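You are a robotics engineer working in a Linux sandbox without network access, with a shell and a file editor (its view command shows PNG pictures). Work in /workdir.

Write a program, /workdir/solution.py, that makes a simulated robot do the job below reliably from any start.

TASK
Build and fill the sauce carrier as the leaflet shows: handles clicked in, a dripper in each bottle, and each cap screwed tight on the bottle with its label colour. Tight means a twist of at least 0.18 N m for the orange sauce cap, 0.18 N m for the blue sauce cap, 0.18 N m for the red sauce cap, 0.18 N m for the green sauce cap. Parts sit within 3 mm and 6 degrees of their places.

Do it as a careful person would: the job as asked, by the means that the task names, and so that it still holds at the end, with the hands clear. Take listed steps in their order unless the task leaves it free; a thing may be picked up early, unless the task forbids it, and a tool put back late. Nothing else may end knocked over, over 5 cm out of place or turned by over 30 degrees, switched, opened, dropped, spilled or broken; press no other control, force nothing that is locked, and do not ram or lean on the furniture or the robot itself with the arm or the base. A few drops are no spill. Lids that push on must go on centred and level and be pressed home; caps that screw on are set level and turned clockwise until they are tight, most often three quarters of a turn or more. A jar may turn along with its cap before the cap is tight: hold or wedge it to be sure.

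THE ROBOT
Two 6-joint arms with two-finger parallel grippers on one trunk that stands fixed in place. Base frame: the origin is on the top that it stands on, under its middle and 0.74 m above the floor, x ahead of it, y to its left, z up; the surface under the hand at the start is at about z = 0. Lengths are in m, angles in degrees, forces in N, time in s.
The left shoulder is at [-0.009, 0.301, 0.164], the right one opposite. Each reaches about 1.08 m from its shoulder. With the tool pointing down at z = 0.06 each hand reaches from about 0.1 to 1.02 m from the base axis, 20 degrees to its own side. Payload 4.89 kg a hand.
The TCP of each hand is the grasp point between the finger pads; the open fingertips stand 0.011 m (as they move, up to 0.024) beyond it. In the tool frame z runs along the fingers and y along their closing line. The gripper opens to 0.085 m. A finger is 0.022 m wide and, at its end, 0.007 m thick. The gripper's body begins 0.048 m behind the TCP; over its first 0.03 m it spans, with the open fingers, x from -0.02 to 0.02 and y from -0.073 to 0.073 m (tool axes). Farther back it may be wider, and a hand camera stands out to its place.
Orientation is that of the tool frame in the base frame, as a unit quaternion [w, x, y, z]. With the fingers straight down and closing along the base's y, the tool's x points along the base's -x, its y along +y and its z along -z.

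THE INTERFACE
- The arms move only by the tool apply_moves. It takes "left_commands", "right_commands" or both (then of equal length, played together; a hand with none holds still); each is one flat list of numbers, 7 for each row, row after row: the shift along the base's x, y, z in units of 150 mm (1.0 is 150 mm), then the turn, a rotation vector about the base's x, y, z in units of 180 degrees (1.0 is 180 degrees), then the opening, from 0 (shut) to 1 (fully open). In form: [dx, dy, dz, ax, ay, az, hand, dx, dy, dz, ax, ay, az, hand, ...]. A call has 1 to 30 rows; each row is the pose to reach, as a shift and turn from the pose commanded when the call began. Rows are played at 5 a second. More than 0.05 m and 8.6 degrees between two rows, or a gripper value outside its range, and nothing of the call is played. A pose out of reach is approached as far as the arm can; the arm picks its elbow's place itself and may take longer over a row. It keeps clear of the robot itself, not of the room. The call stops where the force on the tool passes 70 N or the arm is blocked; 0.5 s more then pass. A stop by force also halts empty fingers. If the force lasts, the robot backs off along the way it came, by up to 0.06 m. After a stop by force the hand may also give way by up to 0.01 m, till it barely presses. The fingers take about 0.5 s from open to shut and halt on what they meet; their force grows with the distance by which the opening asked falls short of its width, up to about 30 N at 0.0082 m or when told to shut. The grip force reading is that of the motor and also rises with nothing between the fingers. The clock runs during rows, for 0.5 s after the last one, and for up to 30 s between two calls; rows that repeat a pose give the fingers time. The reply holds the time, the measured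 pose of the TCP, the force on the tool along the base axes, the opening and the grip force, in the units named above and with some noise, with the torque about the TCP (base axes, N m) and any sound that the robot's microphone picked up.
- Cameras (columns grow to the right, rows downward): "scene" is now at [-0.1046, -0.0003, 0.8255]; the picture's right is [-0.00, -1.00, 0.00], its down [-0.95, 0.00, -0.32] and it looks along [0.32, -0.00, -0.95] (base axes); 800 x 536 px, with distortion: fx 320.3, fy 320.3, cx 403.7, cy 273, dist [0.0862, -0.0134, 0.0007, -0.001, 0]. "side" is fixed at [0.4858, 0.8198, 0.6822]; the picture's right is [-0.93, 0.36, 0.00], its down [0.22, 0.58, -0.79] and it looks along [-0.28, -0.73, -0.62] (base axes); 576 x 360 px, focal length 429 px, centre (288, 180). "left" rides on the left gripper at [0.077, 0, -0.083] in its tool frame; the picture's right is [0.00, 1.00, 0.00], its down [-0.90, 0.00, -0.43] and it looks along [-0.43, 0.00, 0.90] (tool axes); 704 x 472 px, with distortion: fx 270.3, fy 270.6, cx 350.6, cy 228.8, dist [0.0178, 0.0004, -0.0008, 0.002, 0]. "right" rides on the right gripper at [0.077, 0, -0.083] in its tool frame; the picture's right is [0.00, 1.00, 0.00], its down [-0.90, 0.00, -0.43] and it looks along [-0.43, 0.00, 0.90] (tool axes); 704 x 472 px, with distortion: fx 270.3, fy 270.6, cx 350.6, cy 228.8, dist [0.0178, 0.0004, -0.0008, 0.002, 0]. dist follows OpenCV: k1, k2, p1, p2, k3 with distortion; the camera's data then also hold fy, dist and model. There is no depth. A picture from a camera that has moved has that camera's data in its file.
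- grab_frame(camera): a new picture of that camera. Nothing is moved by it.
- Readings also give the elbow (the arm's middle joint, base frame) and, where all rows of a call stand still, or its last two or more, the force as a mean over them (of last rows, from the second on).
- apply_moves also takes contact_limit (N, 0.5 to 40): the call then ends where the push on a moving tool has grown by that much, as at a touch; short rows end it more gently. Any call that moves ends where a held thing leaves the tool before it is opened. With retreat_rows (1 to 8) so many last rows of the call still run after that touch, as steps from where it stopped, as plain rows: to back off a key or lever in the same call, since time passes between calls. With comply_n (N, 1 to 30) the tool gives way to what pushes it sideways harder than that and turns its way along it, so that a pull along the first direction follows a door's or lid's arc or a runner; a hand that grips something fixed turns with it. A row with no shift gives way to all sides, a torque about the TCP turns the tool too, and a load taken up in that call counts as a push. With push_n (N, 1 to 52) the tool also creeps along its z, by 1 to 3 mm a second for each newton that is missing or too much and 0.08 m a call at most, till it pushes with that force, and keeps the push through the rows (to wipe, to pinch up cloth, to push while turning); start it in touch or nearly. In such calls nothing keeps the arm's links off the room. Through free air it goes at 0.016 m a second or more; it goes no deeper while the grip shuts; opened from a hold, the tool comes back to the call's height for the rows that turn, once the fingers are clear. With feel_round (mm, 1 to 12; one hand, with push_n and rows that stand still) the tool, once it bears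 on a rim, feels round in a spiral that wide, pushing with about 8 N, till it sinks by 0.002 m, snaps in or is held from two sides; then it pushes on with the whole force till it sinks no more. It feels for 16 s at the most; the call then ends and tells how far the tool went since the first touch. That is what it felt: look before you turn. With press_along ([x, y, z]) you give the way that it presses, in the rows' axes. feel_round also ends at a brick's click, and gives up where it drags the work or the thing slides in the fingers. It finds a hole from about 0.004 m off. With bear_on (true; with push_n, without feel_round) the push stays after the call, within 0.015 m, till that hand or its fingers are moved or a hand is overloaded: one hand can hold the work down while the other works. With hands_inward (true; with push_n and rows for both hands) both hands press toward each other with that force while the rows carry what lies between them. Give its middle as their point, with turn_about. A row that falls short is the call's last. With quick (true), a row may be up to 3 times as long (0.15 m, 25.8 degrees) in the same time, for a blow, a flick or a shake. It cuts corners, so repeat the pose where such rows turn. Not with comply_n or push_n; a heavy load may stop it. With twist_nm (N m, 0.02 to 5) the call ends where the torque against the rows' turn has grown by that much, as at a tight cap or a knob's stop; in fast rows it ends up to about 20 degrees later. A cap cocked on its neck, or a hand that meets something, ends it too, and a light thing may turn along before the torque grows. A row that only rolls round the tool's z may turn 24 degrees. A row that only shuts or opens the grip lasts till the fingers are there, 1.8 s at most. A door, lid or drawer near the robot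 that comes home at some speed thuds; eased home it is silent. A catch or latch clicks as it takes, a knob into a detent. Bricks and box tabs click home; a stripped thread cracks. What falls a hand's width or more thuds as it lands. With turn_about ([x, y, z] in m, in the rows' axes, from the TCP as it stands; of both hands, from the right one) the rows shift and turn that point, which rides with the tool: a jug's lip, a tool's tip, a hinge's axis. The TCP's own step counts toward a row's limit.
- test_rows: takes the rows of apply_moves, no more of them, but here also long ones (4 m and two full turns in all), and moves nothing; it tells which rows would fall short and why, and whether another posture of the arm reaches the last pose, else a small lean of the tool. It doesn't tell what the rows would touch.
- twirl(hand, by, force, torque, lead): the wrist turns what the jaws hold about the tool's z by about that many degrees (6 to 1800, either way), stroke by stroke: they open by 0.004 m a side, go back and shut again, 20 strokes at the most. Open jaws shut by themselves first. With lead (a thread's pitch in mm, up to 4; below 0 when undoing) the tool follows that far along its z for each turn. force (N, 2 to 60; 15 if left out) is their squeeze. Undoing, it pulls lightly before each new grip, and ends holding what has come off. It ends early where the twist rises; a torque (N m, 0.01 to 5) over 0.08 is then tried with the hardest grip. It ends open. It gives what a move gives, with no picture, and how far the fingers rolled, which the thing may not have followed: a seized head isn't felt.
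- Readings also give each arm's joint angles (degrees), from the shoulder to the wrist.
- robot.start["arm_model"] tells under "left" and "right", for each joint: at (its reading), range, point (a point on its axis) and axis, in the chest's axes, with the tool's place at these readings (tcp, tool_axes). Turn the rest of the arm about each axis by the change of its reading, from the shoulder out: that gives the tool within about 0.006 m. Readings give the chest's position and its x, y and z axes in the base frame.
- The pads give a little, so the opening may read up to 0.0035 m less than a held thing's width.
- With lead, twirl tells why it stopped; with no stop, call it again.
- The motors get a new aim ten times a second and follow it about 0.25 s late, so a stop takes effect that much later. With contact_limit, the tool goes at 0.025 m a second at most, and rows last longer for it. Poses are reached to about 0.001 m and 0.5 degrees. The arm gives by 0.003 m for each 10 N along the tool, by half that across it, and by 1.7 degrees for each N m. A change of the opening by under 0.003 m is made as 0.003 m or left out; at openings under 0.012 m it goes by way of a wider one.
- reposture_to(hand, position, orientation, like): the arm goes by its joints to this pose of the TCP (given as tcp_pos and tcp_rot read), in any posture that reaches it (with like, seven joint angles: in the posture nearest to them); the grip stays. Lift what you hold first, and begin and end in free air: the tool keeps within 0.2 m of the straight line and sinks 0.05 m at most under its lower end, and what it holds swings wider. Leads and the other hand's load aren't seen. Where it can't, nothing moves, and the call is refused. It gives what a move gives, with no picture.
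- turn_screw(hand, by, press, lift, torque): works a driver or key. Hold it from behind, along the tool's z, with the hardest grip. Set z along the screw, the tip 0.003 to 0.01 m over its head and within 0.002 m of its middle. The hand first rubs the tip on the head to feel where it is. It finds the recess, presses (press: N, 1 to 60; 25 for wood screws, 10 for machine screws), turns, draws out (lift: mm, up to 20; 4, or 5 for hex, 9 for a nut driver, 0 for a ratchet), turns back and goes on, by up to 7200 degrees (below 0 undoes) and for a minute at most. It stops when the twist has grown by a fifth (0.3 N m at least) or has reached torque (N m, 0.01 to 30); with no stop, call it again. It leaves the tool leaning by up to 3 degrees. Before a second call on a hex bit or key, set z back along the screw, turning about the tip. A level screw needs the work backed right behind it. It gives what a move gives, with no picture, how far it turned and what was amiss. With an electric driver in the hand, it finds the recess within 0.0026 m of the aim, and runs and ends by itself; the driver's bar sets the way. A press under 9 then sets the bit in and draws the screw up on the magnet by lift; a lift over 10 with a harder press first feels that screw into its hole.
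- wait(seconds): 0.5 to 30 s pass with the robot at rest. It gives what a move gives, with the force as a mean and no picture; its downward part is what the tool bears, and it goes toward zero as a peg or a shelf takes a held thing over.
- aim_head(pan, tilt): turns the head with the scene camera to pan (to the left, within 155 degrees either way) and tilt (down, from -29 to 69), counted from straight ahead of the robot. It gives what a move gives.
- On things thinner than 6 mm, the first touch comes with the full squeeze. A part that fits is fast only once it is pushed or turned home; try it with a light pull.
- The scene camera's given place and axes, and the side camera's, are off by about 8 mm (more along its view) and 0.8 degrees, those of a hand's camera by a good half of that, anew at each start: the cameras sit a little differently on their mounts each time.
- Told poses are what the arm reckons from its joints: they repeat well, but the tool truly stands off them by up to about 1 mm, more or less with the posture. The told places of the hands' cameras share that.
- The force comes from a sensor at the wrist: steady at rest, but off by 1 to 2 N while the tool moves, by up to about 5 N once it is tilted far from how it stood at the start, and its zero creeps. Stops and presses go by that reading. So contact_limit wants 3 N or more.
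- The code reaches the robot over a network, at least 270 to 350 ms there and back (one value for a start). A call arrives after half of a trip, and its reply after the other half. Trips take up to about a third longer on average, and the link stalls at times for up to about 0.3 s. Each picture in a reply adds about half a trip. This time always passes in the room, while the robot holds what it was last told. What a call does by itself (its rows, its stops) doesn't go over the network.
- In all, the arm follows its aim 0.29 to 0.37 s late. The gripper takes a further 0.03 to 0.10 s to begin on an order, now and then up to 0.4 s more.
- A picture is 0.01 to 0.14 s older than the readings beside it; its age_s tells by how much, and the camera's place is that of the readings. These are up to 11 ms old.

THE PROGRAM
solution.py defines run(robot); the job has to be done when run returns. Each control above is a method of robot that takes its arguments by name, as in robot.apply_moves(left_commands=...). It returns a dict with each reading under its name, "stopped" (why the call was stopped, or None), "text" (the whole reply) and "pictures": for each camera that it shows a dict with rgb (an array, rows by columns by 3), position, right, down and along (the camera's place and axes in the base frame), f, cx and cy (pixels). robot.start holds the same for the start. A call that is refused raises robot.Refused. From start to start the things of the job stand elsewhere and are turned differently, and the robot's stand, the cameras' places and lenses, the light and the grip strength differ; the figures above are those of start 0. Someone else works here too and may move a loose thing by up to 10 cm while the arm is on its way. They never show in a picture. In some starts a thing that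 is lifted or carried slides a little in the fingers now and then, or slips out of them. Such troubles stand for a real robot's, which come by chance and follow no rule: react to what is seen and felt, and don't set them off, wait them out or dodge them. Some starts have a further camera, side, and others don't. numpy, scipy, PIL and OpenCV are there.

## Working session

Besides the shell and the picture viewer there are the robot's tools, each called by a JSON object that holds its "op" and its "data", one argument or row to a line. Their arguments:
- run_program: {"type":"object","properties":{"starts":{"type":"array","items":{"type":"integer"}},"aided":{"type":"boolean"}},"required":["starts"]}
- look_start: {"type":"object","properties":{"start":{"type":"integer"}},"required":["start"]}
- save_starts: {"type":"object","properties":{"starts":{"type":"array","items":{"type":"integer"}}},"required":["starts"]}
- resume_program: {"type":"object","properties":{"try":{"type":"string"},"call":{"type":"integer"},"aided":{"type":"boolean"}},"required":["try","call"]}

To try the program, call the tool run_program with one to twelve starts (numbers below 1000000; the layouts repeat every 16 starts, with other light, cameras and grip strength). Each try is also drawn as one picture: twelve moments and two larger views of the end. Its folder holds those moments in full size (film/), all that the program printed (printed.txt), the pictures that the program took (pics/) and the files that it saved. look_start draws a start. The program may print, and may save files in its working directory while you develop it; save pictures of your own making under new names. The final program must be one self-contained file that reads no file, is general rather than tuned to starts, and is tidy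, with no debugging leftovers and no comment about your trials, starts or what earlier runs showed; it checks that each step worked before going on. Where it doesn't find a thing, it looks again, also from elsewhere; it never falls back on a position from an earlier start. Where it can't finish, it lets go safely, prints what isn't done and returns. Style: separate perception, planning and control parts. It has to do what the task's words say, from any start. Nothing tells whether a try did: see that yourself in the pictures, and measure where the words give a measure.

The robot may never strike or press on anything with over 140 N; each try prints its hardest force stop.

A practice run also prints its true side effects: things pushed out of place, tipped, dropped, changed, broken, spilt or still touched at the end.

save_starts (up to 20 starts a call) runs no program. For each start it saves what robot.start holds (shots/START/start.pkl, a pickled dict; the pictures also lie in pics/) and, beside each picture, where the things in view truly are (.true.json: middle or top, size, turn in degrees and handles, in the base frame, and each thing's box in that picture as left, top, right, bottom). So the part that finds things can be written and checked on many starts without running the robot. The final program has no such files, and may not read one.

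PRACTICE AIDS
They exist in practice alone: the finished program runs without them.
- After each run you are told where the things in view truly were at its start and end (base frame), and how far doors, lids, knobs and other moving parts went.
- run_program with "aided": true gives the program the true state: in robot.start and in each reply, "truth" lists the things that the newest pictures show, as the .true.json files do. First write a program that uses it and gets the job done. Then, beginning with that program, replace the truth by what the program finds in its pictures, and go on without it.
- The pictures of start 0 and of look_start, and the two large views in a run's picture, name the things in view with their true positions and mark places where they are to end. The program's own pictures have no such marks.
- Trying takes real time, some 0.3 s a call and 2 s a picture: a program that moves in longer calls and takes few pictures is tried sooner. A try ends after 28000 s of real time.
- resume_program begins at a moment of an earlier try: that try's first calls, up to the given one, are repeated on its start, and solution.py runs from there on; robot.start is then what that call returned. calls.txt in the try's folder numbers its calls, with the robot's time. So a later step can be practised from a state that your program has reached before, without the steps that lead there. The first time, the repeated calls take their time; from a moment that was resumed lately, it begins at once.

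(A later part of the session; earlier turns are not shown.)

```bash
cd /workdir && cat src/i_job.py
```

```text
# ======================================================================================
# Control: looking at things and handling them
# ======================================================================================

SOCKET_DEPTH = 0.018
INSECURE_SLIDE = 0.01
SEARCH_ROUNDS = [np.r_[[0 * Z], circle(count) * radius * MM] for count, radius in ((4, 0.8), (6, 1.4), (8, 2.2))]


class Bench:
    """Both hands at work: they get about, look, pick things up and set them down."""

    def __init__(self, robot):
        readings = dict(robot.start)
        self.hands = {side: Hand(robot, readings, side) for side in SIDES}
        self.scene = Scene()
        self.planner = Planner(self.scene, {side: hand.linkage for side, hand in self.hands.items()},
                               lambda side: self.hands[side].posture)
        self.origin = None

    def go(self, hand, posture):
        """Brings an arm to a posture by a free way, with the other arm out of that way."""
        other = self.hands[OTHER[hand.side]]
        for arm, goal in (other, self.planner.parking(other.side)), (hand, posture):
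            if length((goal - arm.posture) * TRAVEL_WEIGHTS) > (0.03 if arm is other else 0.002):
                route = self.planner.route(arm.side, goal, max(arm.width, arm.opening), arm.load_points)
                if route is None:
                    raise Hindrance(arm.side, goal, "has no free way")
                arm.follow(route)

    def view_from(self, hand):
        """A new picture by a hand's camera."""
        screens = [(shape_of(CAMERA_POLE), np.eye(4))]
        for arm in self.hands.values():
            capsules = arm.linkage.capsules(arm.posture[None])[0]
            screens += [(shape_of(capsules[:Linkage.ELBOW] if arm is hand else capsules), np.eye(4)),
                        (hand_shape(arm.width), arm.pose)]
        return View(hand.picture(), hand.pose @ hand.mount, tuple(screens))

    def look_at(self, hand, *things):
        """Measures the things and the hand's load from where the hand is."""
        view, places = self.view_from(hand), [thing.corners for thing in things]
        if hand.load:
            hand.load_pose = pose_in_hand(view, hand.load.kind, hand.pose, hand.load_as_grasped)
            hand.load.pose = hand.pose @ hand.load_pose
        self.scene.update(view)
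        for thing, place in zip(things, places):
            if not self.scene.measure(view, thing) or length(thing.corners - place).max() > 0.018:
                raise Hindrance(hand.side, hand.posture, f"does not see the {thing.kind.name} where it was")
        return view

    def get_ready(self):
        """Draws the arms up and in, finds where their cameras sit and looks round their shoulders."""
        for hand in self.hands.values():
            heading, reach = hand.posture[:2]
            pictures = [hand.picture()]
            for posture in ((heading, reach, CRUISE, 0, 0, 0),
                            (heading, 0.36, CRUISE, 0, 0, 0),
                            (heading, 0.36, CRUISE, 0, 0, hand.linkage.outward * 100 * DEG)):
                hand.follow([np.array(posture)])
                pictures.append(hand.picture())
            hand.mount = measure_mount(pictures)
            hand.gains = measure_gains(pictures, hand.mount)
            self.look_at(hand)

    def find(self, *kinds):
        """Looks from one place after another till no thing of these kinds is lacking."""
        looks = []
        while self.scene.lacking(*kinds):
            lacking = self.scene.lacking(*kinds)
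            if len(looks) == 20:
                raise Setback("it can't find: " + ", ".join(kind.name for kind in lacking))
            target = self.planner.next_target(lacking, looks)
            hand = self.go_to_see(target, max(kind.viewing_distance for kind in lacking),
                                  [view.eye for view, _ in looks])
            looks.append((self.view_from(hand), target))
            self.scene.update(looks[-1][0], widen=0.02 * max(len(looks) - 6, 0))

    def go_to_see(self, target, nearest, earlier_eyes):
        for side, posture in self.planner.viewpoints(target, nearest, earlier_eyes)[:6]:
            try:
                self.go(self.hands[side], posture)
                return self.hands[side]
            except Setback as setback:
                print(f"Trying another viewpoint: {setback}.")
        raise Setback("no viewpoint can be reached")

    def stand_before(self, hand, thing, grip, opening):
        """Brings the hand to a little short of a grip on a thing, from where it can take a close look."""
        hand.opening = min(opening, FULLY_OPEN)
        self.go(hand, hand.posture_for(backed_off(thing.pose @ grip, STAND_OFF)))
        if abs(hand.width - hand.opening) > 3 * MM:
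            hand.set_opening(opening)

    def grasp(self, thing, transfer):
        """Shuts the transfer's hand on a thing. Gives the thing's pose in the tool frame."""
        hand, pinch = self.hands[transfer.side], transfer.pinch
        self.stand_before(hand, thing, transfer.grip, max(pinch.width * MM, 0.012) + FINGER_PLAY)
        self.look_at(hand, thing)
        hand.close_in(backed_off(thing.pose @ transfer.grip, 2 * MM * pinch.on_shoulder))
        if pinch.on_shoulder:
            hand.set_opening((pinch.width + 3.5) * MM)
            hand.touch_down(6 * MM)
            hand.glide(raised(hand.pose, -1.2 * MM))
            hand.set_opening(pinch.width * MM, gripping=True)
        planned = inverse(transfer.grip)
        miss = difference(inverse(hand.pose) @ thing.pose, planned)
        if not hand.pinch(pinch.width * MM):
            self.scene.disbelieve(thing)
            raise Setback(f"the fingers did not close on the {thing.kind.name}")
        return nudged(planned, miss * [1, 0, not pinch.on_shoulder, 0, 1, 0])

    def pick_up(self, part, transfer):
        """Grasps and lifts a part. If it slides far between the pads, it goes straight back down."""
        hand, pose_in_tool = self.hands[transfer.side], self.grasp(part, transfer)
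        self.origin, grasp = (part.pose, part.carrier), hand.pose
        hand.hold(part, pose_in_tool)
        hand.glide(raised(grasp, LIFT))
        self.look_at(hand)
        if (hand.pose @ pose_in_tool - part.pose)[2, 3] > INSECURE_SLIDE:
            hand.touch_down(LIFT + 3 * MM)
            if hand.height - grasp[2, 3] > INSECURE_SLIDE / 2:
                self.release(hand, *self.origin)
                raise Setback(f"the {part.kind.name} slid in the fingers")
            hand.hold(part, pose_in_tool)
            hand.glide(raised(grasp, LIFT))
        return hand

    def hover_over(self, hand, goal, height):
        self.go(hand, hand.posture_for(raised(goal @ inverse(hand.load_pose), height)))

    @staticmethod
    def lower_load(hand, goal, height):
        """Lowers the load from a height above its goal. Tells at what height it bears, or None."""
        aim = goal @ inverse(hand.load_pose)
        if not hand.glide(raised(aim, height), CAREFUL, contact_limit=5):
            hand.settle_at(raised(aim, height))
            if not (hand.load.kind is SLAT and hand.wiggle_in() or hand.touch_down(height + 0.016)):
                return None
        return hand.height - aim[2, 3]

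    def slide_in(self, hand, goal, depth, slack, offsets):
        """Slides the load down a seat till it bears within `slack` of its goal.

        Where it bears on an edge, it is lifted and tried at the next offset. If none will do,
        it ends above the seat again and gives False.
        """
        height = depth
        hand.glide(raised(goal @ inverse(hand.load_pose), depth + 0.014), CAREFUL)
        for offset in offsets:
            height = self.lower_load(hand, shift(offset) @ goal, height + 3 * MM)
            if height is None:
                break
            if height < slack:
                return True
            hand.glide(raised(hand.pose, 3 * MM))
        hand.glide(raised(hand.pose, goal[2, 3] + depth + HOVER - hand.load.pose[2, 3]))
        return False

    @staticmethod
    def release(hand, pose, carrier, state=LOOSE):
        part = hand.load
        hand.let_go()
        part.pose, part.state, part.carrier = pose, state, carrier
        hand.back_off()

    def set_down(self, hand, spot, carrier=None):
        """Stands the load on a free spot, or in a socket of the carrier."""
        self.hover_over(hand, spot, LIFT)
        self.look_at(hand)
        if not self.slide_in(hand, spot, SOCKET_DEPTH, 0.012, SEARCH_ROUNDS[1]):
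            raise Setback(f"the {hand.load.kind.name} can't be set down")
        self.release(hand, spot, carrier)

    def recover(self):
        """Leaves both hands empty and clear of the things. A load goes back where it came from."""
        for hand in self.hands.values():
            if hand.load:
                self.set_down(hand, *self.origin)
            if hand.among_things:
                hand.withdraw()
                self.look_at(hand)

    def stand_clear(self):
        """Lowers any load till it bears and lets go, and parks both arms."""
        for hand in sorted(self.hands.values(), key=lambda hand: not (hand.load or hand.among_things)):
            try:
                if hand.load:
                    hand.touch_down(hand.height)
                hand.withdraw()
                self.go(hand, self.planner.parking(hand.side))
            except Setback as setback:
                print(f"The {hand.side} hand stays where it is: {setback}.")


# ======================================================================================
# Control: the job
# ======================================================================================

TIGHT_TWIST = 0.18
TIGHT_CAP_HEIGHT = 0.14
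THREAD_ANGLE = 660 * DEG
HARD_PRESS = 51
SEATED = 2.5 * MM
ATTEMPTS = 8


class Job:
    """Builds the carrier step by step, as the leaflet shows."""

    def __init__(self, robot):
        self.bench = Bench(robot)
        self.hands, self.scene, self.planner = self.bench.hands, self.bench.scene, self.bench.planner
        self.fastenings = {CAP: (self.screw_on, self.centre), HANDLE: (self.click_in,)}
        self.parts_in = {}
        self.finished = set()
        self.approved_base = None

    @property
    def base(self):
        return self.scene.all_of(BASE)[0]

    def support_of(self, seat):
        """The thing that takes the seat's part."""
        if seat.kind in (DRIPPER, CAP):
            return next(part for other, part in self.parts_in.items()
                        if other.kind is BOTTLE and other.sauce == seat.sauce)
        return self.base

    def goal_of(self, seat):
        goal, support = seat.pose_on(self.base.pose), self.support_of(seat)
        if support.kind is BOTTLE:
            goal[:2, 3] = support.pose[:2, 3]
        return goal

    # ---- bringing things ----

    def bring_base_within_reach(self):
        """Slides the base a little if the arms can't do all their work on it where it stands."""
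        if self.approved_base and length(self.base.corners - self.approved_base.corners).max() < 0.015:
            return
        slide = None if self.planner.can_finish_on(self.base.pose) else self.planner.base_shift(self.base)
        if slide:
            hand = self.hands[slide.side]
            self.bench.grasp(self.base, slide)
            hand.glide(slide.goal @ slide.grip, CAREFUL, contact_limit=15)
            self.scene.move(self.base, slide.goal)
            hand.withdraw()
            self.bench.look_at(hand, self.base)
        self.approved_base = copy.copy(self.base)

    def insert(self, hand, seat, spin):
        part, support, depth = hand.load, self.support_of(seat), seat.depth * MM
        self.bench.hover_over(hand, self.goal_of(seat) @ spin, depth + HOVER)
        for either in self.hands.values():
            either.heard_click = False
        for offsets in SEARCH_ROUNDS:
            self.bench.look_at(hand, support)
            goal = self.goal_of(seat) @ spin
            if self.bench.slide_in(hand, goal, depth, seat.slack * MM, offsets):
                felt_home = part.pose[2, 3] < goal[2, 3] + SEATED
                self.bench.release(hand, goal, support, FITTED)
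                self.parts_in[seat] = part
                if (seat.kind not in self.fastenings and felt_home
                        and self.scene.measure(self.bench.view_from(hand), part)):
                    self.finished.add(seat)
                return
        raise Setback(f"the {seat} does not go down into its place")

    def choose_transfer(self, seats):
        """Gives one of these seats, its part's pose there, a part for it and the transfer that brings it nearer."""
        for self.planner.housing_berth in USUAL_BERTH, TIGHT_BERTH:
            for seat, part in itertools.product(self.planner.in_order(seats, self.base), self.scene.besides()):
                goal = self.goal_of(seat)
                transfer = seat.takes(part) and self.planner.transfer(part, goal, seat.depth * MM + HOVER)
                if transfer:
                    return seat, goal, part, transfer
        for part in filter(seats[0].takes, self.scene.things):
            self.scene.disbelieve(part)
        raise Setback(f"no hand can bring the {seats[0]}")

    def bring(self, seats):
        """Takes a part one move nearer to one of these seats."""
        self.bench.find(BASE, seats[0].kind)
        self.bring_base_within_reach()
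        seat, goal, part, transfer = self.choose_transfer(seats)
        hand = self.bench.pick_up(part, transfer)
        if transfer.goal is goal:
            self.insert(hand, seat, transfer.spin)
        else:
            self.bench.set_down(hand, transfer.goal @ transfer.spin)

    # ---- fastening ----

    def stand_over(self, cap, turned=0):
        """Brings a hand over a cap, turned by about this angle from where its stroke begins.

        Gives the hand, its grip on the cap and the spins open to it.
        """
        plan = self.planner.turning(cap.top)
        if plan is None:
            raise Setback("no hand can turn the cap")
        hand, spins = self.hands[plan[0]], plan[1][:, 5]
        grip = inverse(cap.pose) @ hand.linkage.poses(plan[1])[np.argmin(np.abs(spins[0] - turned - spins))]
        self.bench.stand_before(hand, cap, grip, CAP_WIDTH + FINGER_PLAY)
        self.scene.refer_to(self.bench.look_at(hand, cap), self.base)
        return hand, cap.pose @ grip, spins

    @staticmethod
    def pinch_cap(hand):
        if not hand.pinch(CAP_WIDTH):
            raise Setback("the fingers did not close on the cap")

    def screw_on(self, seat):
        """Runs a cap down its thread between the fingers, and tightens it."""
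        cap = self.parts_in[seat]
        hand, grip, spins = self.stand_over(cap)
        if cap.pose[2, 3] > TIGHT_CAP_HEIGHT + MM:
            hand.close_in(grip)
            strokes = int(np.ceil(THREAD_ANGLE / np.ptp(spins) - 0.01))
            for _ in range(strokes):
                self.pinch_cap(hand)
                hand.spin_to(spins[0] - THREAD_ANGLE / strokes, cap.top, push_n=8)
                point = np.r_[cap.top[:2], hand.height]
                hand.let_go()
                hand.spin_to(spins[0], point, 20 * DEG, quick=True)
        self.tighten(hand, cap, spins)

    @staticmethod
    def tighten(hand, cap, spins):
        """Turns a cap under pressing fingertips till they slip on it.

        The pressure wedges the bottle against the base, so that it can't turn along.
        """
        touch_height = TIGHT_CAP_HEIGHT + CAP.shape.bounds.high[2] + fingertip(0)
        hand.glide(shift(np.r_[cap.top[:2], touch_height + 0.012] - hand.pose[:3, 3]) @ hand.pose)
        hand.set_opening(0)
        idle = hand.twist
        if not hand.touch_down(0.017) or abs(hand.height - touch_height) > 2.5 * MM:
            raise Setback("the cap did not run down its thread")
        cap.pose[2, 3] = TIGHT_CAP_HEIGHT
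        hand.press(HARD_PRESS)
        twists, given_way = [0], np.zeros(2)
        for spin in spins[3:27:3]:
            given_way += hand.pose[:2, 3] - cap.top[:2]
            hand.spin_to(spin, cap.top, 4 * DEG, push_n=HARD_PRESS, bear_on=True)
            twists.append(hand.twist - idle)
            if sorted(twists)[-2] > 1.35 * TIGHT_TWIST:
                break
        hand.ease_off(given_way)
        hand.back_off()
        if sorted(twists)[-2] < 1.2 * TIGHT_TWIST:
            raise Setback(f"the cap took a twist of only {sorted(twists)[-2]:.2f} N m")

    def centre(self, seat):
        """Lifts a bottle by its cap back to the middle of its cell, if tightening has moved it.

        It is measured from two sides, so that the camera's errors cancel.
        """
        cap, bottle = self.parts_in[seat], self.support_of(seat)
        for tolerance in np.array([1.4, 1.5, 1.7, 1.9]) * MM:
            error = np.zeros(3)
            for turned in np.pi, 0:
                hand, grip, _ = self.stand_over(cap, turned)
                error[:2] += (seat.pose_on(self.base.pose)[:2, 3] - cap.top[:2]) / 2
            bottle.pose[:2, 3] = cap.top[:2]
            if length(error) < tolerance:
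                return
            hand.close_in(grip)
            self.pinch_cap(hand)
            lifted = raised(hand.pose, 5 * MM)
            hand.glide(lifted)
            hand.settle_at(shift(error) @ lifted, beyond=grip[2, 3] - bottle.pose[2, 3])
            hand.touch_down(0.011)
            hand.withdraw()
        raise Setback("the bottle does not stay in the middle of its cell")

    def stand_to_press(self, part):
        """Brings shut fingers over a part. Gives the hand, and its pose on the part's top in the part's frame."""
        plan = self.planner.pressing(part)
        if plan is None:
            raise Setback(f"no hand can press the {part.kind.name}")
        hand, grip = self.hands[plan[0]], inverse(part.pose) @ plan[1]
        self.bench.stand_before(hand, part, grip, 0)
        return hand, grip

    def feel_height(self, seat):
        """Makes sure, by a touch on its top, of a part that was not both felt and seen to go home."""
        part = self.parts_in[seat]
        hand, grip = self.stand_to_press(part)
        touched = hand.glide(raised(part.pose @ grip, 0.02), CAREFUL, contact_limit=5) or hand.touch_down(0.026)
        excess = hand.height - (part.pose @ grip)[2, 3]
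        hand.back_off()
        if not touched or excess > SEATED:
            part.pose, part.doubted = raised(part.pose, max(excess, 0)), not touched
            self.start_over(seat)

    def click_in(self, seat):
        handle = self.parts_in[seat]
        hand, grip = self.stand_to_press(handle)
        self.bench.look_at(hand, handle)
        hand.close_in(raised(handle.pose @ grip, 0.01))
        if not hand.touch_down(0.016):
            raise Setback("the fingers met no handle")
        hand.press(HARD_PRESS)
        hand.ease_off()
        hand.back_off()
        if not any(hand.heard_click for hand in self.hands.values()):
            raise Setback("the handle did not click")

    def start_over(self, seat):
        """Counts a seat as empty again, so that its part is taken up and fitted anew."""
        print(f"The {seat} does not sit in its place.")
        part = self.parts_in.pop(seat)
        part.state, part.carrier = LOOSE, None if part.doubted else part.carrier

    # ---- the whole ----

    def persist(self, action, *arguments):
        """Does something, starting over after setbacks. True if it worked in the end."""
        for postures in self.planner.hindered.values():
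            postures.clear()
        for attempt in range(ATTEMPTS + 1):
            try:
                if attempt:
                    self.bench.recover()
                if attempt < ATTEMPTS:
                    action(*arguments)
                    return True
            except Setback as setback:
                print(f"Setback: {setback}.")
                if isinstance(setback, Hindrance):
                    self.planner.hindered[setback.side].append(setback.posture)
        return False

    def do_step(self, seats):
        """Fills the seats of one of the leaflet's steps. True if the next step can follow."""
        for _ in range(4 * len(seats)):
            empty = [seat for seat in seats if seat not in self.parts_in]
            if not empty:
                return True
            if not self.persist(self.bring, empty):
                break
            for seat in (self.parts_in.keys() & empty) - self.finished:
                results = [self.persist(fasten, seat) for fasten in self.fastenings.get(seat.kind, [self.feel_height])]
                if all(results) and seat in self.parts_in:
                    self.finished.add(seat)
        return False

    def run(self):
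        if self.persist(self.bench.get_ready) and self.persist(self.bench.find, *FIXTURES, BOTTLE, CAP, HANDLE):
            for step in LEAFLET_STEPS:
                if not self.do_step(step):
                    break
        self.bench.stand_clear()
        undone = [str(seat) for seat in SEATS if seat not in self.finished]
        print(f"Not done: {', '.join(undone)}." if undone else "The carrier is built and filled.")


def run(robot):
    Job(robot).run()
```

```bash
cd /workdir && cat src/g_plans.py
```

```text
# ======================================================================================
# Planning: the steps, and which hand does them how
# ======================================================================================

STAND_OFF = 0.07
LIFT = 0.06
HOVER = 0.022
FINGER_PLAY = 0.014
CAP_GRIP = 0.006
WIDE_BERTH, USUAL_BERTH, TIGHT_BERTH = 0.015, 0.012, 0.005  # between a shoulder's housing and things


@dataclass(frozen=True)
class Seat:
    """Where the leaflet puts a part in the base's frame (mm, degrees).

    The part slides in by `depth`. Once it is within `slack` of its place, it is past all edges.
    """
    kind: Kind
    place: tuple
    depth: float
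    slack: float
    yaw: float = 0.0
    sauce: str = ""

    def __str__(self):
        return f"{self.sauce} {self.kind.name}".strip()

    def pose_on(self, base_pose):
        return base_pose @ standing(np.array(self.place) * MM, self.yaw * DEG)

    def takes(self, thing):
        return thing.kind is self.kind and thing.state == LOOSE and thing.sauce in ("", self.sauce)


CELLS = tuple(zip(SAUCES, (-85.5, -28.5, 28.5, 85.5)))
LEAFLET_STEPS = ([Seat(SLAT, (0, y, 12), 60, 12) for y in (-30.65, 30.65)],
                 [Seat(DIVIDER, (x, 0, 12), 55, 14, yaw=90) for x in (0, -57, 57)],
                 [Seat(BOTTLE, (x, 0, 12), 60, 14, sauce=sauce) for sauce, x in CELLS],
                 [Seat(DRIPPER, (x, 0, 145), 9, 3, sauce=sauce) for sauce, x in CELLS],
                 [Seat(CAP, (x, 0, 146), 21, 5, sauce=sauce) for sauce, x in CELLS],
                 [Seat(HANDLE, (x, 0, 53), 19, 8) for x in (-128.4, 128.4)])
SEATS = [seat for step in LEAFLET_STEPS for seat in step]


@lru_cache(maxsize=None)
def grips_of(kind):
    """The pinch of each grip, and the tool's poses in the part's frame by grip and spin."""
    pinches, grips = [], []
    for pinch in kind.pinches:
        frame = shift(np.array(pinch.point) * MM) @ turn(np.array(pinch.turned) * DEG) @ TOOL_DOWN
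        for lean in sorted({sign * lean for lean in pinch.leans for sign in (1, -1)}):
            grip = frame @ turn(Y * lean * DEG) @ shift(Z * (pinch.bite * MM - fingertip(pinch.width * MM)))
            pinches.append(pinch)
            grips.append(turn(np.outer(kind.spins, Z * DEG)) @ grip)
    return pinches, np.array(grips)


@dataclass
class Transfer:
    """One hand takes a part by `grip` and sets it down at `goal @ spin`."""
    side: str
    pinch: Pinch
    grip: np.ndarray
    goal: np.ndarray
    spin: np.ndarray
    cost: float


class Planner:
    """Chooses hands, grips, viewpoints and ways.

    `posture_of(side)` tells where an arm is now. It shuns the postures in which an arm was `hindered`.
    """

    def __init__(self, scene, linkages, posture_of, housing_berth=USUAL_BERTH):
        self.scene, self.linkages, self.posture_of, self.housing_berth = scene, linkages, posture_of, housing_berth
        self.hindered = {side: [] for side in SIDES}

    def room(self, side, other_parked=True):
        """The room for one arm, with the other arm parked or where it is now."""
        other = OTHER[side]
        posture = (self.parking(other) if other_parked else self.posture_of(other))[None]
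        hand = apply(self.linkages[other].poses(posture)[0], HAND_CAPSULES[:, :6].reshape(-1, 3))
        slim_pole = CAMERA_POLE - np.r_[np.zeros(6), Room.robot_berth / 2]
        capsules = np.r_[slim_pole, self.linkages[other].capsules(posture)[0],
                         np.c_[hand.reshape(-1, 6), HAND_CAPSULES[:, 6]]]
        room = Room(self.linkages[side], self.obstacles(), capsules)
        for leaflet in self.scene.all_of(LEAFLET):
            room.strip, room.wall = leaflet.middle[1] + np.array([-0.8, 0.8]), leaflet.corners[:, 0].max() + 0.03
        return room

    def obstacles(self, *without):
        return [thing for thing in self.scene.things if thing.state != HELD and thing not in without]

    def from_shoulders(self, points):
        return np.min([length(points[..., :2] - linkage.shoulder[:2]) for linkage in self.linkages.values()], axis=0)

    def in_order(self, seats, base):
        """The seats, with those last whose parts would stand in the way of a shoulder's housing."""
        return sorted(seats, key=lambda seat: self.from_shoulders(seat.pose_on(base.pose)[:3, 3])
                      < Linkage.HOUSING_SWEEP + 0.035)

    def free_headings(self, side):
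        room = Room(self.linkages[side], self.obstacles(), CAMERA_POLE)
        return room.free_headings(self.posture_of(side), self.housing_berth)

    def route(self, side, goal, width, load):
        """The postures through which an arm gets to a goal, past the other arm as it stands; else None."""
        room = self.room(side, other_parked=False)
        return room.route(self.posture_of(side), goal, self.free_headings(side), width, load)

    def parking(self, side):
        """The posture in which an arm is least in the other's way."""
        heading = np.clip(self.linkages[side].outward * 150 * DEG, *self.free_headings(side))
        return np.array([heading, 0.36, CRUISE, 0, 0, 0])

    def station_costs(self, side, poses, lines):
        """The cost of working at each tool pose, and the postures there; infinite where it can't.

        Each of the `lines` is (things, opening, function): the function gives poses that the
        tool must be able to pass too.
        """
        linkage, (low, high) = self.linkages[side], self.free_headings(side)
        postures, gaps = linkage.postures(poses), np.full(len(poses), 0.012)
        room = self.room(side)
        for room.things, opening, passes in lines:
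            for share in 0, 1, 0.3, 0.6:
                alive = gaps > MM
                if alive.any():
                    passed = linkage.postures(passes(poses[alive], share))
                    same_turn = np.abs(passed - postures[alive]).max(axis=1) < 1
                    usable = same_turn & (low <= passed[:, 0]) & (passed[:, 0] <= high)
                    gaps[alive] = np.minimum(gaps[alive], room.clearance(passed, opening)) * usable
        tilts = np.arccos(np.clip(-poses[:, 2, 2], -1, 1))
        risks = sum(np.exp(-length((postures - other) * TRAVEL_WEIGHTS) / 0.5) for other in self.hindered[side])
        return np.where(gaps > MM, 1.5 * tilts + 30 * (0.012 - gaps) + risks, np.inf), postures

    def holds(self, side, kind, pose, rise, things, fitting):
        """The costs and postures, by grip and spin, of holding a part at this pose."""
        pinches, grips = grips_of(kind)
        costs, postures = np.full(grips.shape[:2], np.inf), np.zeros(grips.shape[:2] + (6,))
        for rank, pinch in list(enumerate(kind.pinches))[not is_upright(pose):1 if fitting else None]:
            chosen = np.array([[other is pinch] for other in pinches]) & (np.abs((pose @ grips)[..., 2, 1]) < 0.22)
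            if chosen.any():
                costs[chosen], postures[chosen] = self.station_costs(side, pose @ grips[chosen], [
                    (things + [Thing(kind, pose)], min(pinch.width * MM + FINGER_PLAY, FULLY_OPEN),
                     lambda poses, share: backed_off(poses, share * STAND_OFF)),
                    (things, pinch.width * MM, lambda poses, share: raised(poses, share * rise))])
                costs[chosen] += 0.3 * rank
        return costs, postures

    def _best_transfer(self, kind, picks, places, goal):
        pinches, grips = grips_of(kind)
        options = []
        for side in picks.keys() & places.keys():
            (pick_costs, starts), (place_costs, ends) = picks[side], places[side]
            travel = (length((starts - self.posture_of(side)) * TRAVEL_WEIGHTS)[:, :, None]
                      + length((starts[:, :, None] - ends[:, None]) * TRAVEL_WEIGHTS))
            costs = pick_costs[:, :, None] + 1.2 * place_costs[:, None] + 0.12 * travel
            grip, first, last = np.unravel_index(np.argmin(costs), costs.shape)
            options.append(Transfer(side, pinches[grip], grips[grip, first], goal,
                                    grips[grip, last] @ inverse(grips[grip, first]), costs.min()))
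        return min((option for option in options if option.cost < np.inf), key=lambda o: o.cost, default=None)

    def _able_hands(self, kind, pose, rise, things, fitting=False):
        holds = {side: self.holds(side, kind, pose, rise, things, fitting) for side in SIDES}
        return {side: hold for side, hold in holds.items() if hold[0].min() < np.inf}

    def transfer(self, thing, goal, rise):
        """How to bring a part to its goal, or to a spot from where that can be done; else None.

        On that spot it may have to be set down in each of its rests in turn, till it stands upright.
        """
        kind, things = thing.kind, self.obstacles(thing)
        picks = self._able_hands(kind, thing.pose, LIFT, things)
        places = self._able_hands(kind, goal, rise, things, fitting=True) if picks else {}
        direct = self._best_transfer(kind, picks, places, goal)
        if direct or not places:
            return direct
        onward = [(spot, [places]) for spot in self.free_spots(kind, things, (thing.middle + goal[:3, 3]) / 2)]
        for rest in kind.resting_poses:
            for spot, ends in onward:
                stops = []
                for pose in self.roomy_poses(kind, things, spot, rest) if ends else ():
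                    stop = self._able_hands(kind, pose, LIFT, things)
                    if any(self._best_transfer(kind, stop, end, None) for end in ends):
                        first_leg = self._best_transfer(kind, picks, stop, pose)
                        if first_leg:
                            return first_leg
                        stops.append(stop)
                ends[:] = stops
        return None

    def roomy_poses(self, kind, things, spot, rest):
        """The poses in which a part can be put on a spot in this rest, with some room all round.

        A handle stands nowhere but in its rack.
        """
        if kind is HANDLE and is_upright(rest):
            yield from self.scene.sockets_for(kind)
            return
        robot = np.vstack([CAMERA_POLE] + [np.r_[linkage.shoulder * [1, 1, 0], linkage.shoulder, 0.075]
                                           for linkage in self.linkages.values()])
        for yaw in np.arange(1 if kind.is_round and is_upright(rest) else 8) * 45 * DEG:
            pose = standing(spot, yaw) @ rest
            points = apply(pose, kind.shape.surface[::3])
            probes = points * [1, 1, 0] + (spot[2] + 5 * MM) * Z + np.resize(0.012 * circle(7), points.shape)
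            if (capsule_gaps(np.c_[probes, 0 * probes[:, 0]][None], robot)[0] > BERTH
                    and all(thing.distance(probes).min() > 4 * MM for thing in things)
                    and (points[:, 2].max() < 0.08 or self.from_shoulders(spot) > Linkage.HOUSING_SWEEP + 0.035)):
                yield pose

    def free_spots(self, kind, things, near):
        """Some spots on the bare table or a tray with room to stand a part, the nearest first."""
        sides = [linkage.shoulder[1] for linkage in self.linkages.values()]
        spots = grid(np.arange(0.05, 0.46, 0.05), np.arange(min(sides), max(sides), 0.05), [0])
        spots[:, 2] = self.scene.floor_at(spots)
        for middle, radius in self.scene.haunts(*self.scene.missing(*PARTS)):
            spots = spots[length(spots - middle) > radius]
        free = (spot for spot in spots[np.argsort(length(spots - near) + 0.15 * (self.from_shoulders(spots) < 0.25))]
                if list(self.roomy_poses(kind, things, spot, kind.resting_poses[0])))
        return itertools.islice(free, 30)

    def turning(self, top):
        """The hand and the range of postures for turning a cap with its top at this point, or None."""
        options = []
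        for side, linkage in self.linkages.items():
            postures = np.repeat(linkage.postures((shift(top + CAP_GRIP * Z) @ TOOL_DOWN)[None]), 35, axis=0)
            postures[:, 5] = np.linspace(165, -165, 35) * DEG
            costs, _ = self.station_costs(side, linkage.poses(postures), [
                (self.obstacles(), CAP_WIDTH + FINGER_PLAY, lambda poses, share: backed_off(poses, share * STAND_OFF))])
            for able, run in itertools.groupby(zip(costs < np.inf, postures), key=lambda pair: pair[0]):
                run = np.array([posture for _, posture in run])
                if able and len(run) > 9:
                    travel = length((run[0] - self.posture_of(side)) * TRAVEL_WEIGHTS)
                    options.append((travel - 0.1 * len(run), side, run))
        return min(options, key=lambda option: option[0])[1:] if options else None

    def pressing(self, part):
        """The hand and tool pose for pressing on a part's top with shut fingers, or None."""
        top = part.pose @ shift(part.kind.shape.bounds.high * Z)
        poses = np.array([top @ turn(Z * spin) @ TOOL_DOWN @ turn(Y * lean) @ shift(-fingertip(0) * Z)
                          for spin, lean in grid((0, 90, 180, 270), (0, 12, -12)) * DEG])
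        lines = [(self.obstacles(part), 0, lambda poses, share: backed_off(poses, share * STAND_OFF))]
        options = [(cost + 0.12 * length((posture - self.posture_of(side)) * TRAVEL_WEIGHTS), side, pose)
                   for side in SIDES for cost, posture, pose in zip(*self.station_costs(side, poses, lines), poses)]
        cost, side, pose = min(options, key=lambda option: option[0])
        return (side, pose) if cost < np.inf else None

    def can_finish_on(self, base_pose):
        """Whether the caps and handles, which need the most room, can be fitted with the base about here."""
        return all(self._with_filled_base(shift(error) @ base_pose).can_finish() for error in circle(3) * 5 * MM)

    def _with_filled_base(self, base_pose):
        """A planner for the time when the bottles stand in the base, and both arms face it."""
        scene = Scene()
        scene.things = [thing for thing in self.scene.sure_of(LEAFLET, HANDLE, *TRAYS) if thing.state == LOOSE]
        scene.things += [Thing(BASE, base_pose)]
        scene.things += [Thing(seat.kind, seat.pose_on(base_pose)) for seat in SEATS if seat.kind in (BOTTLE, CAP)]
        facing = {side: linkage.postures((base_pose @ TOOL_DOWN)[None])[0] for side, linkage in self.linkages.items()}
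        return Planner(scene, self.linkages, facing.get, WIDE_BERTH)

    def can_finish(self):
        seats, base = LEAFLET_STEPS[-1], self.scene.all_of(BASE)[0]
        return (all(self.turning(cap.top) for cap in self.scene.all_of(CAP))
                and all(self.transfer(handle, seat.pose_on(base.pose), seat.depth * MM + HOVER)
                        for handle in self.scene.all_of(HANDLE) for seat in seats))

    def base_shift(self, base):
        """The smallest slide of the base that brings all its seats within reach, or None."""
        things = [thing for thing in self.obstacles(base) if thing.state == LOOSE]
        offsets = np.vstack([0 * Z] + [circle(12) * radius * MM for radius in (15, 30, 46, 70, 95)])
        steps = np.array([np.r_[offset, angle * DEG * Z] for offset in offsets for angle in range(-56, 57, 14)])
        picks = self._able_hands(BASE, base.pose, 0, self.obstacles(base))
        sizes = (length(steps[:, :3]) / 0.05) ** 4 + (steps[:, 5] / (30 * DEG)) ** 4
        for step in steps[np.argsort(sizes)] if picks else ():
            way = np.array([nudged(base.pose, step * share) for share in (1, 0.7, 0.4)])
            swept = apply(way, BASE.shape.points[::5])
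            if all(thing.distance(swept).min() > 6 * MM for thing in things) and self.can_finish_on(way[0]):
                slide = self._best_transfer(BASE, picks, self._able_hands(BASE, way[0], 0, things), way[0])
                if slide and slide.spin[0, 0] > 0:
                    return slide
        return None

    def viewpoints(self, target, nearest, earlier_eyes):
        """The (side, posture) pairs for a look at the target, the best first."""
        poses = np.array([standing(target, yaw) @ turn(Y * tilt) @ backed_off(TOOL_DOWN, distance) for
                          yaw, tilt, distance in grid(np.arange(12) * 30 * DEG, np.arange(-2, 3) * 18 * DEG,
                                                      nearest + np.array([0, 0.08, 0.15]))])
        poses = poses[poses[:, 2, 3] > 0.92 * nearest]
        eyes = (poses @ NOMINAL_MOUNT)[:, :3, 3]
        spots = target + np.r_[0.02 * circle(3), 0.09 * circle(5)]
        rays = np.linspace(eyes[:, None], spots, 12)[2:-1].transpose(1, 2, 0, 3)
        rays = np.concatenate([rays, 0 * rays[..., :1]], axis=-1)
        novelty = sum(np.exp(-(length(eyes - eye) / 0.09) ** 2) for eye in earlier_eyes)
        options = []
        for side in SIDES:
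            room = self.room(side)
            costs, postures = self.station_costs(side, poses, [(room.things, FULLY_OPEN, lambda poses, _: poses)])
            for opening in 0, FULLY_OPEN / 2, FULLY_OPEN:
                costs[room.clearance(postures, opening) < BERTH] = np.inf
            own = self.linkages[side].capsules(postures)[:, :Linkage.ELBOW]
            hidden = np.mean([np.min([capsule_gaps(ray, own), capsule_gaps(ray, room.capsules),
                                      room.gaps_to_things(ray)], axis=0) < 0.005
                              for ray in rays.swapaxes(0, 1)], axis=0)
            costs = (0.3 * costs + 2 * hidden + novelty + 3 * length(eyes - target)
                     + 0.4 * length((postures - self.posture_of(side)) * TRAVEL_WEIGHTS))
            options += [(cost, side, posture) for cost, posture in zip(costs, postures) if cost < np.inf]
        return [option[1:] for option in sorted(options, key=lambda option: option[0])]

    def next_target(self, kinds, looks):
        """The spot where missing things most likely are, given the (view, target) looks so far."""
        spots = grid(np.arange(-0.15, 0.5, 0.04), np.arange(-0.6, 1.1, 0.04), [0.02])
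        known = self.scene.all_of(*FIXTURES)
        anchors = [thing.middle for thing in known] or [np.array([0.3, 0.2, 0])]
        odds = np.exp(-cdist(spots, anchors).min(axis=1) / 0.3)
        sweep = 0.25
        if set(kinds) & set(FIXTURES):
            sweep = 0.14
            odds *= np.exp(-((spots[:, 0] - 0.38) / 0.2) ** 2)
            for thing in self.scene.sure_of(*FIXTURES):
                odds *= np.clip(thing.distance(spots) / 0.12, 0.02, 1)
        for middle, radius in self.scene.haunts(*kinds):
            odds += 20 * np.exp(-(length(spots - middle) / (radius + 0.05)) ** 2)
        for view, target in looks:
            plain = view.shows(spots) & (length(spots - view.eye) < 0.9 * min(kind.sight for kind in kinds))
            odds *= 1 - 0.9 * plain * np.exp(-(length(spots - target) / sweep) ** 4)
        for thing in self.scene.all_of(*kinds):
            odds += 20 * thing.doubted * np.exp(-(length((spots - thing.middle)[:, :2]) / 0.04) ** 2)
        for _, target in looks:
            odds *= 1 - 0.6 * np.exp(-(length(spots - target) / 0.08) ** 2)
        return spots[np.argmax(odds)]
```

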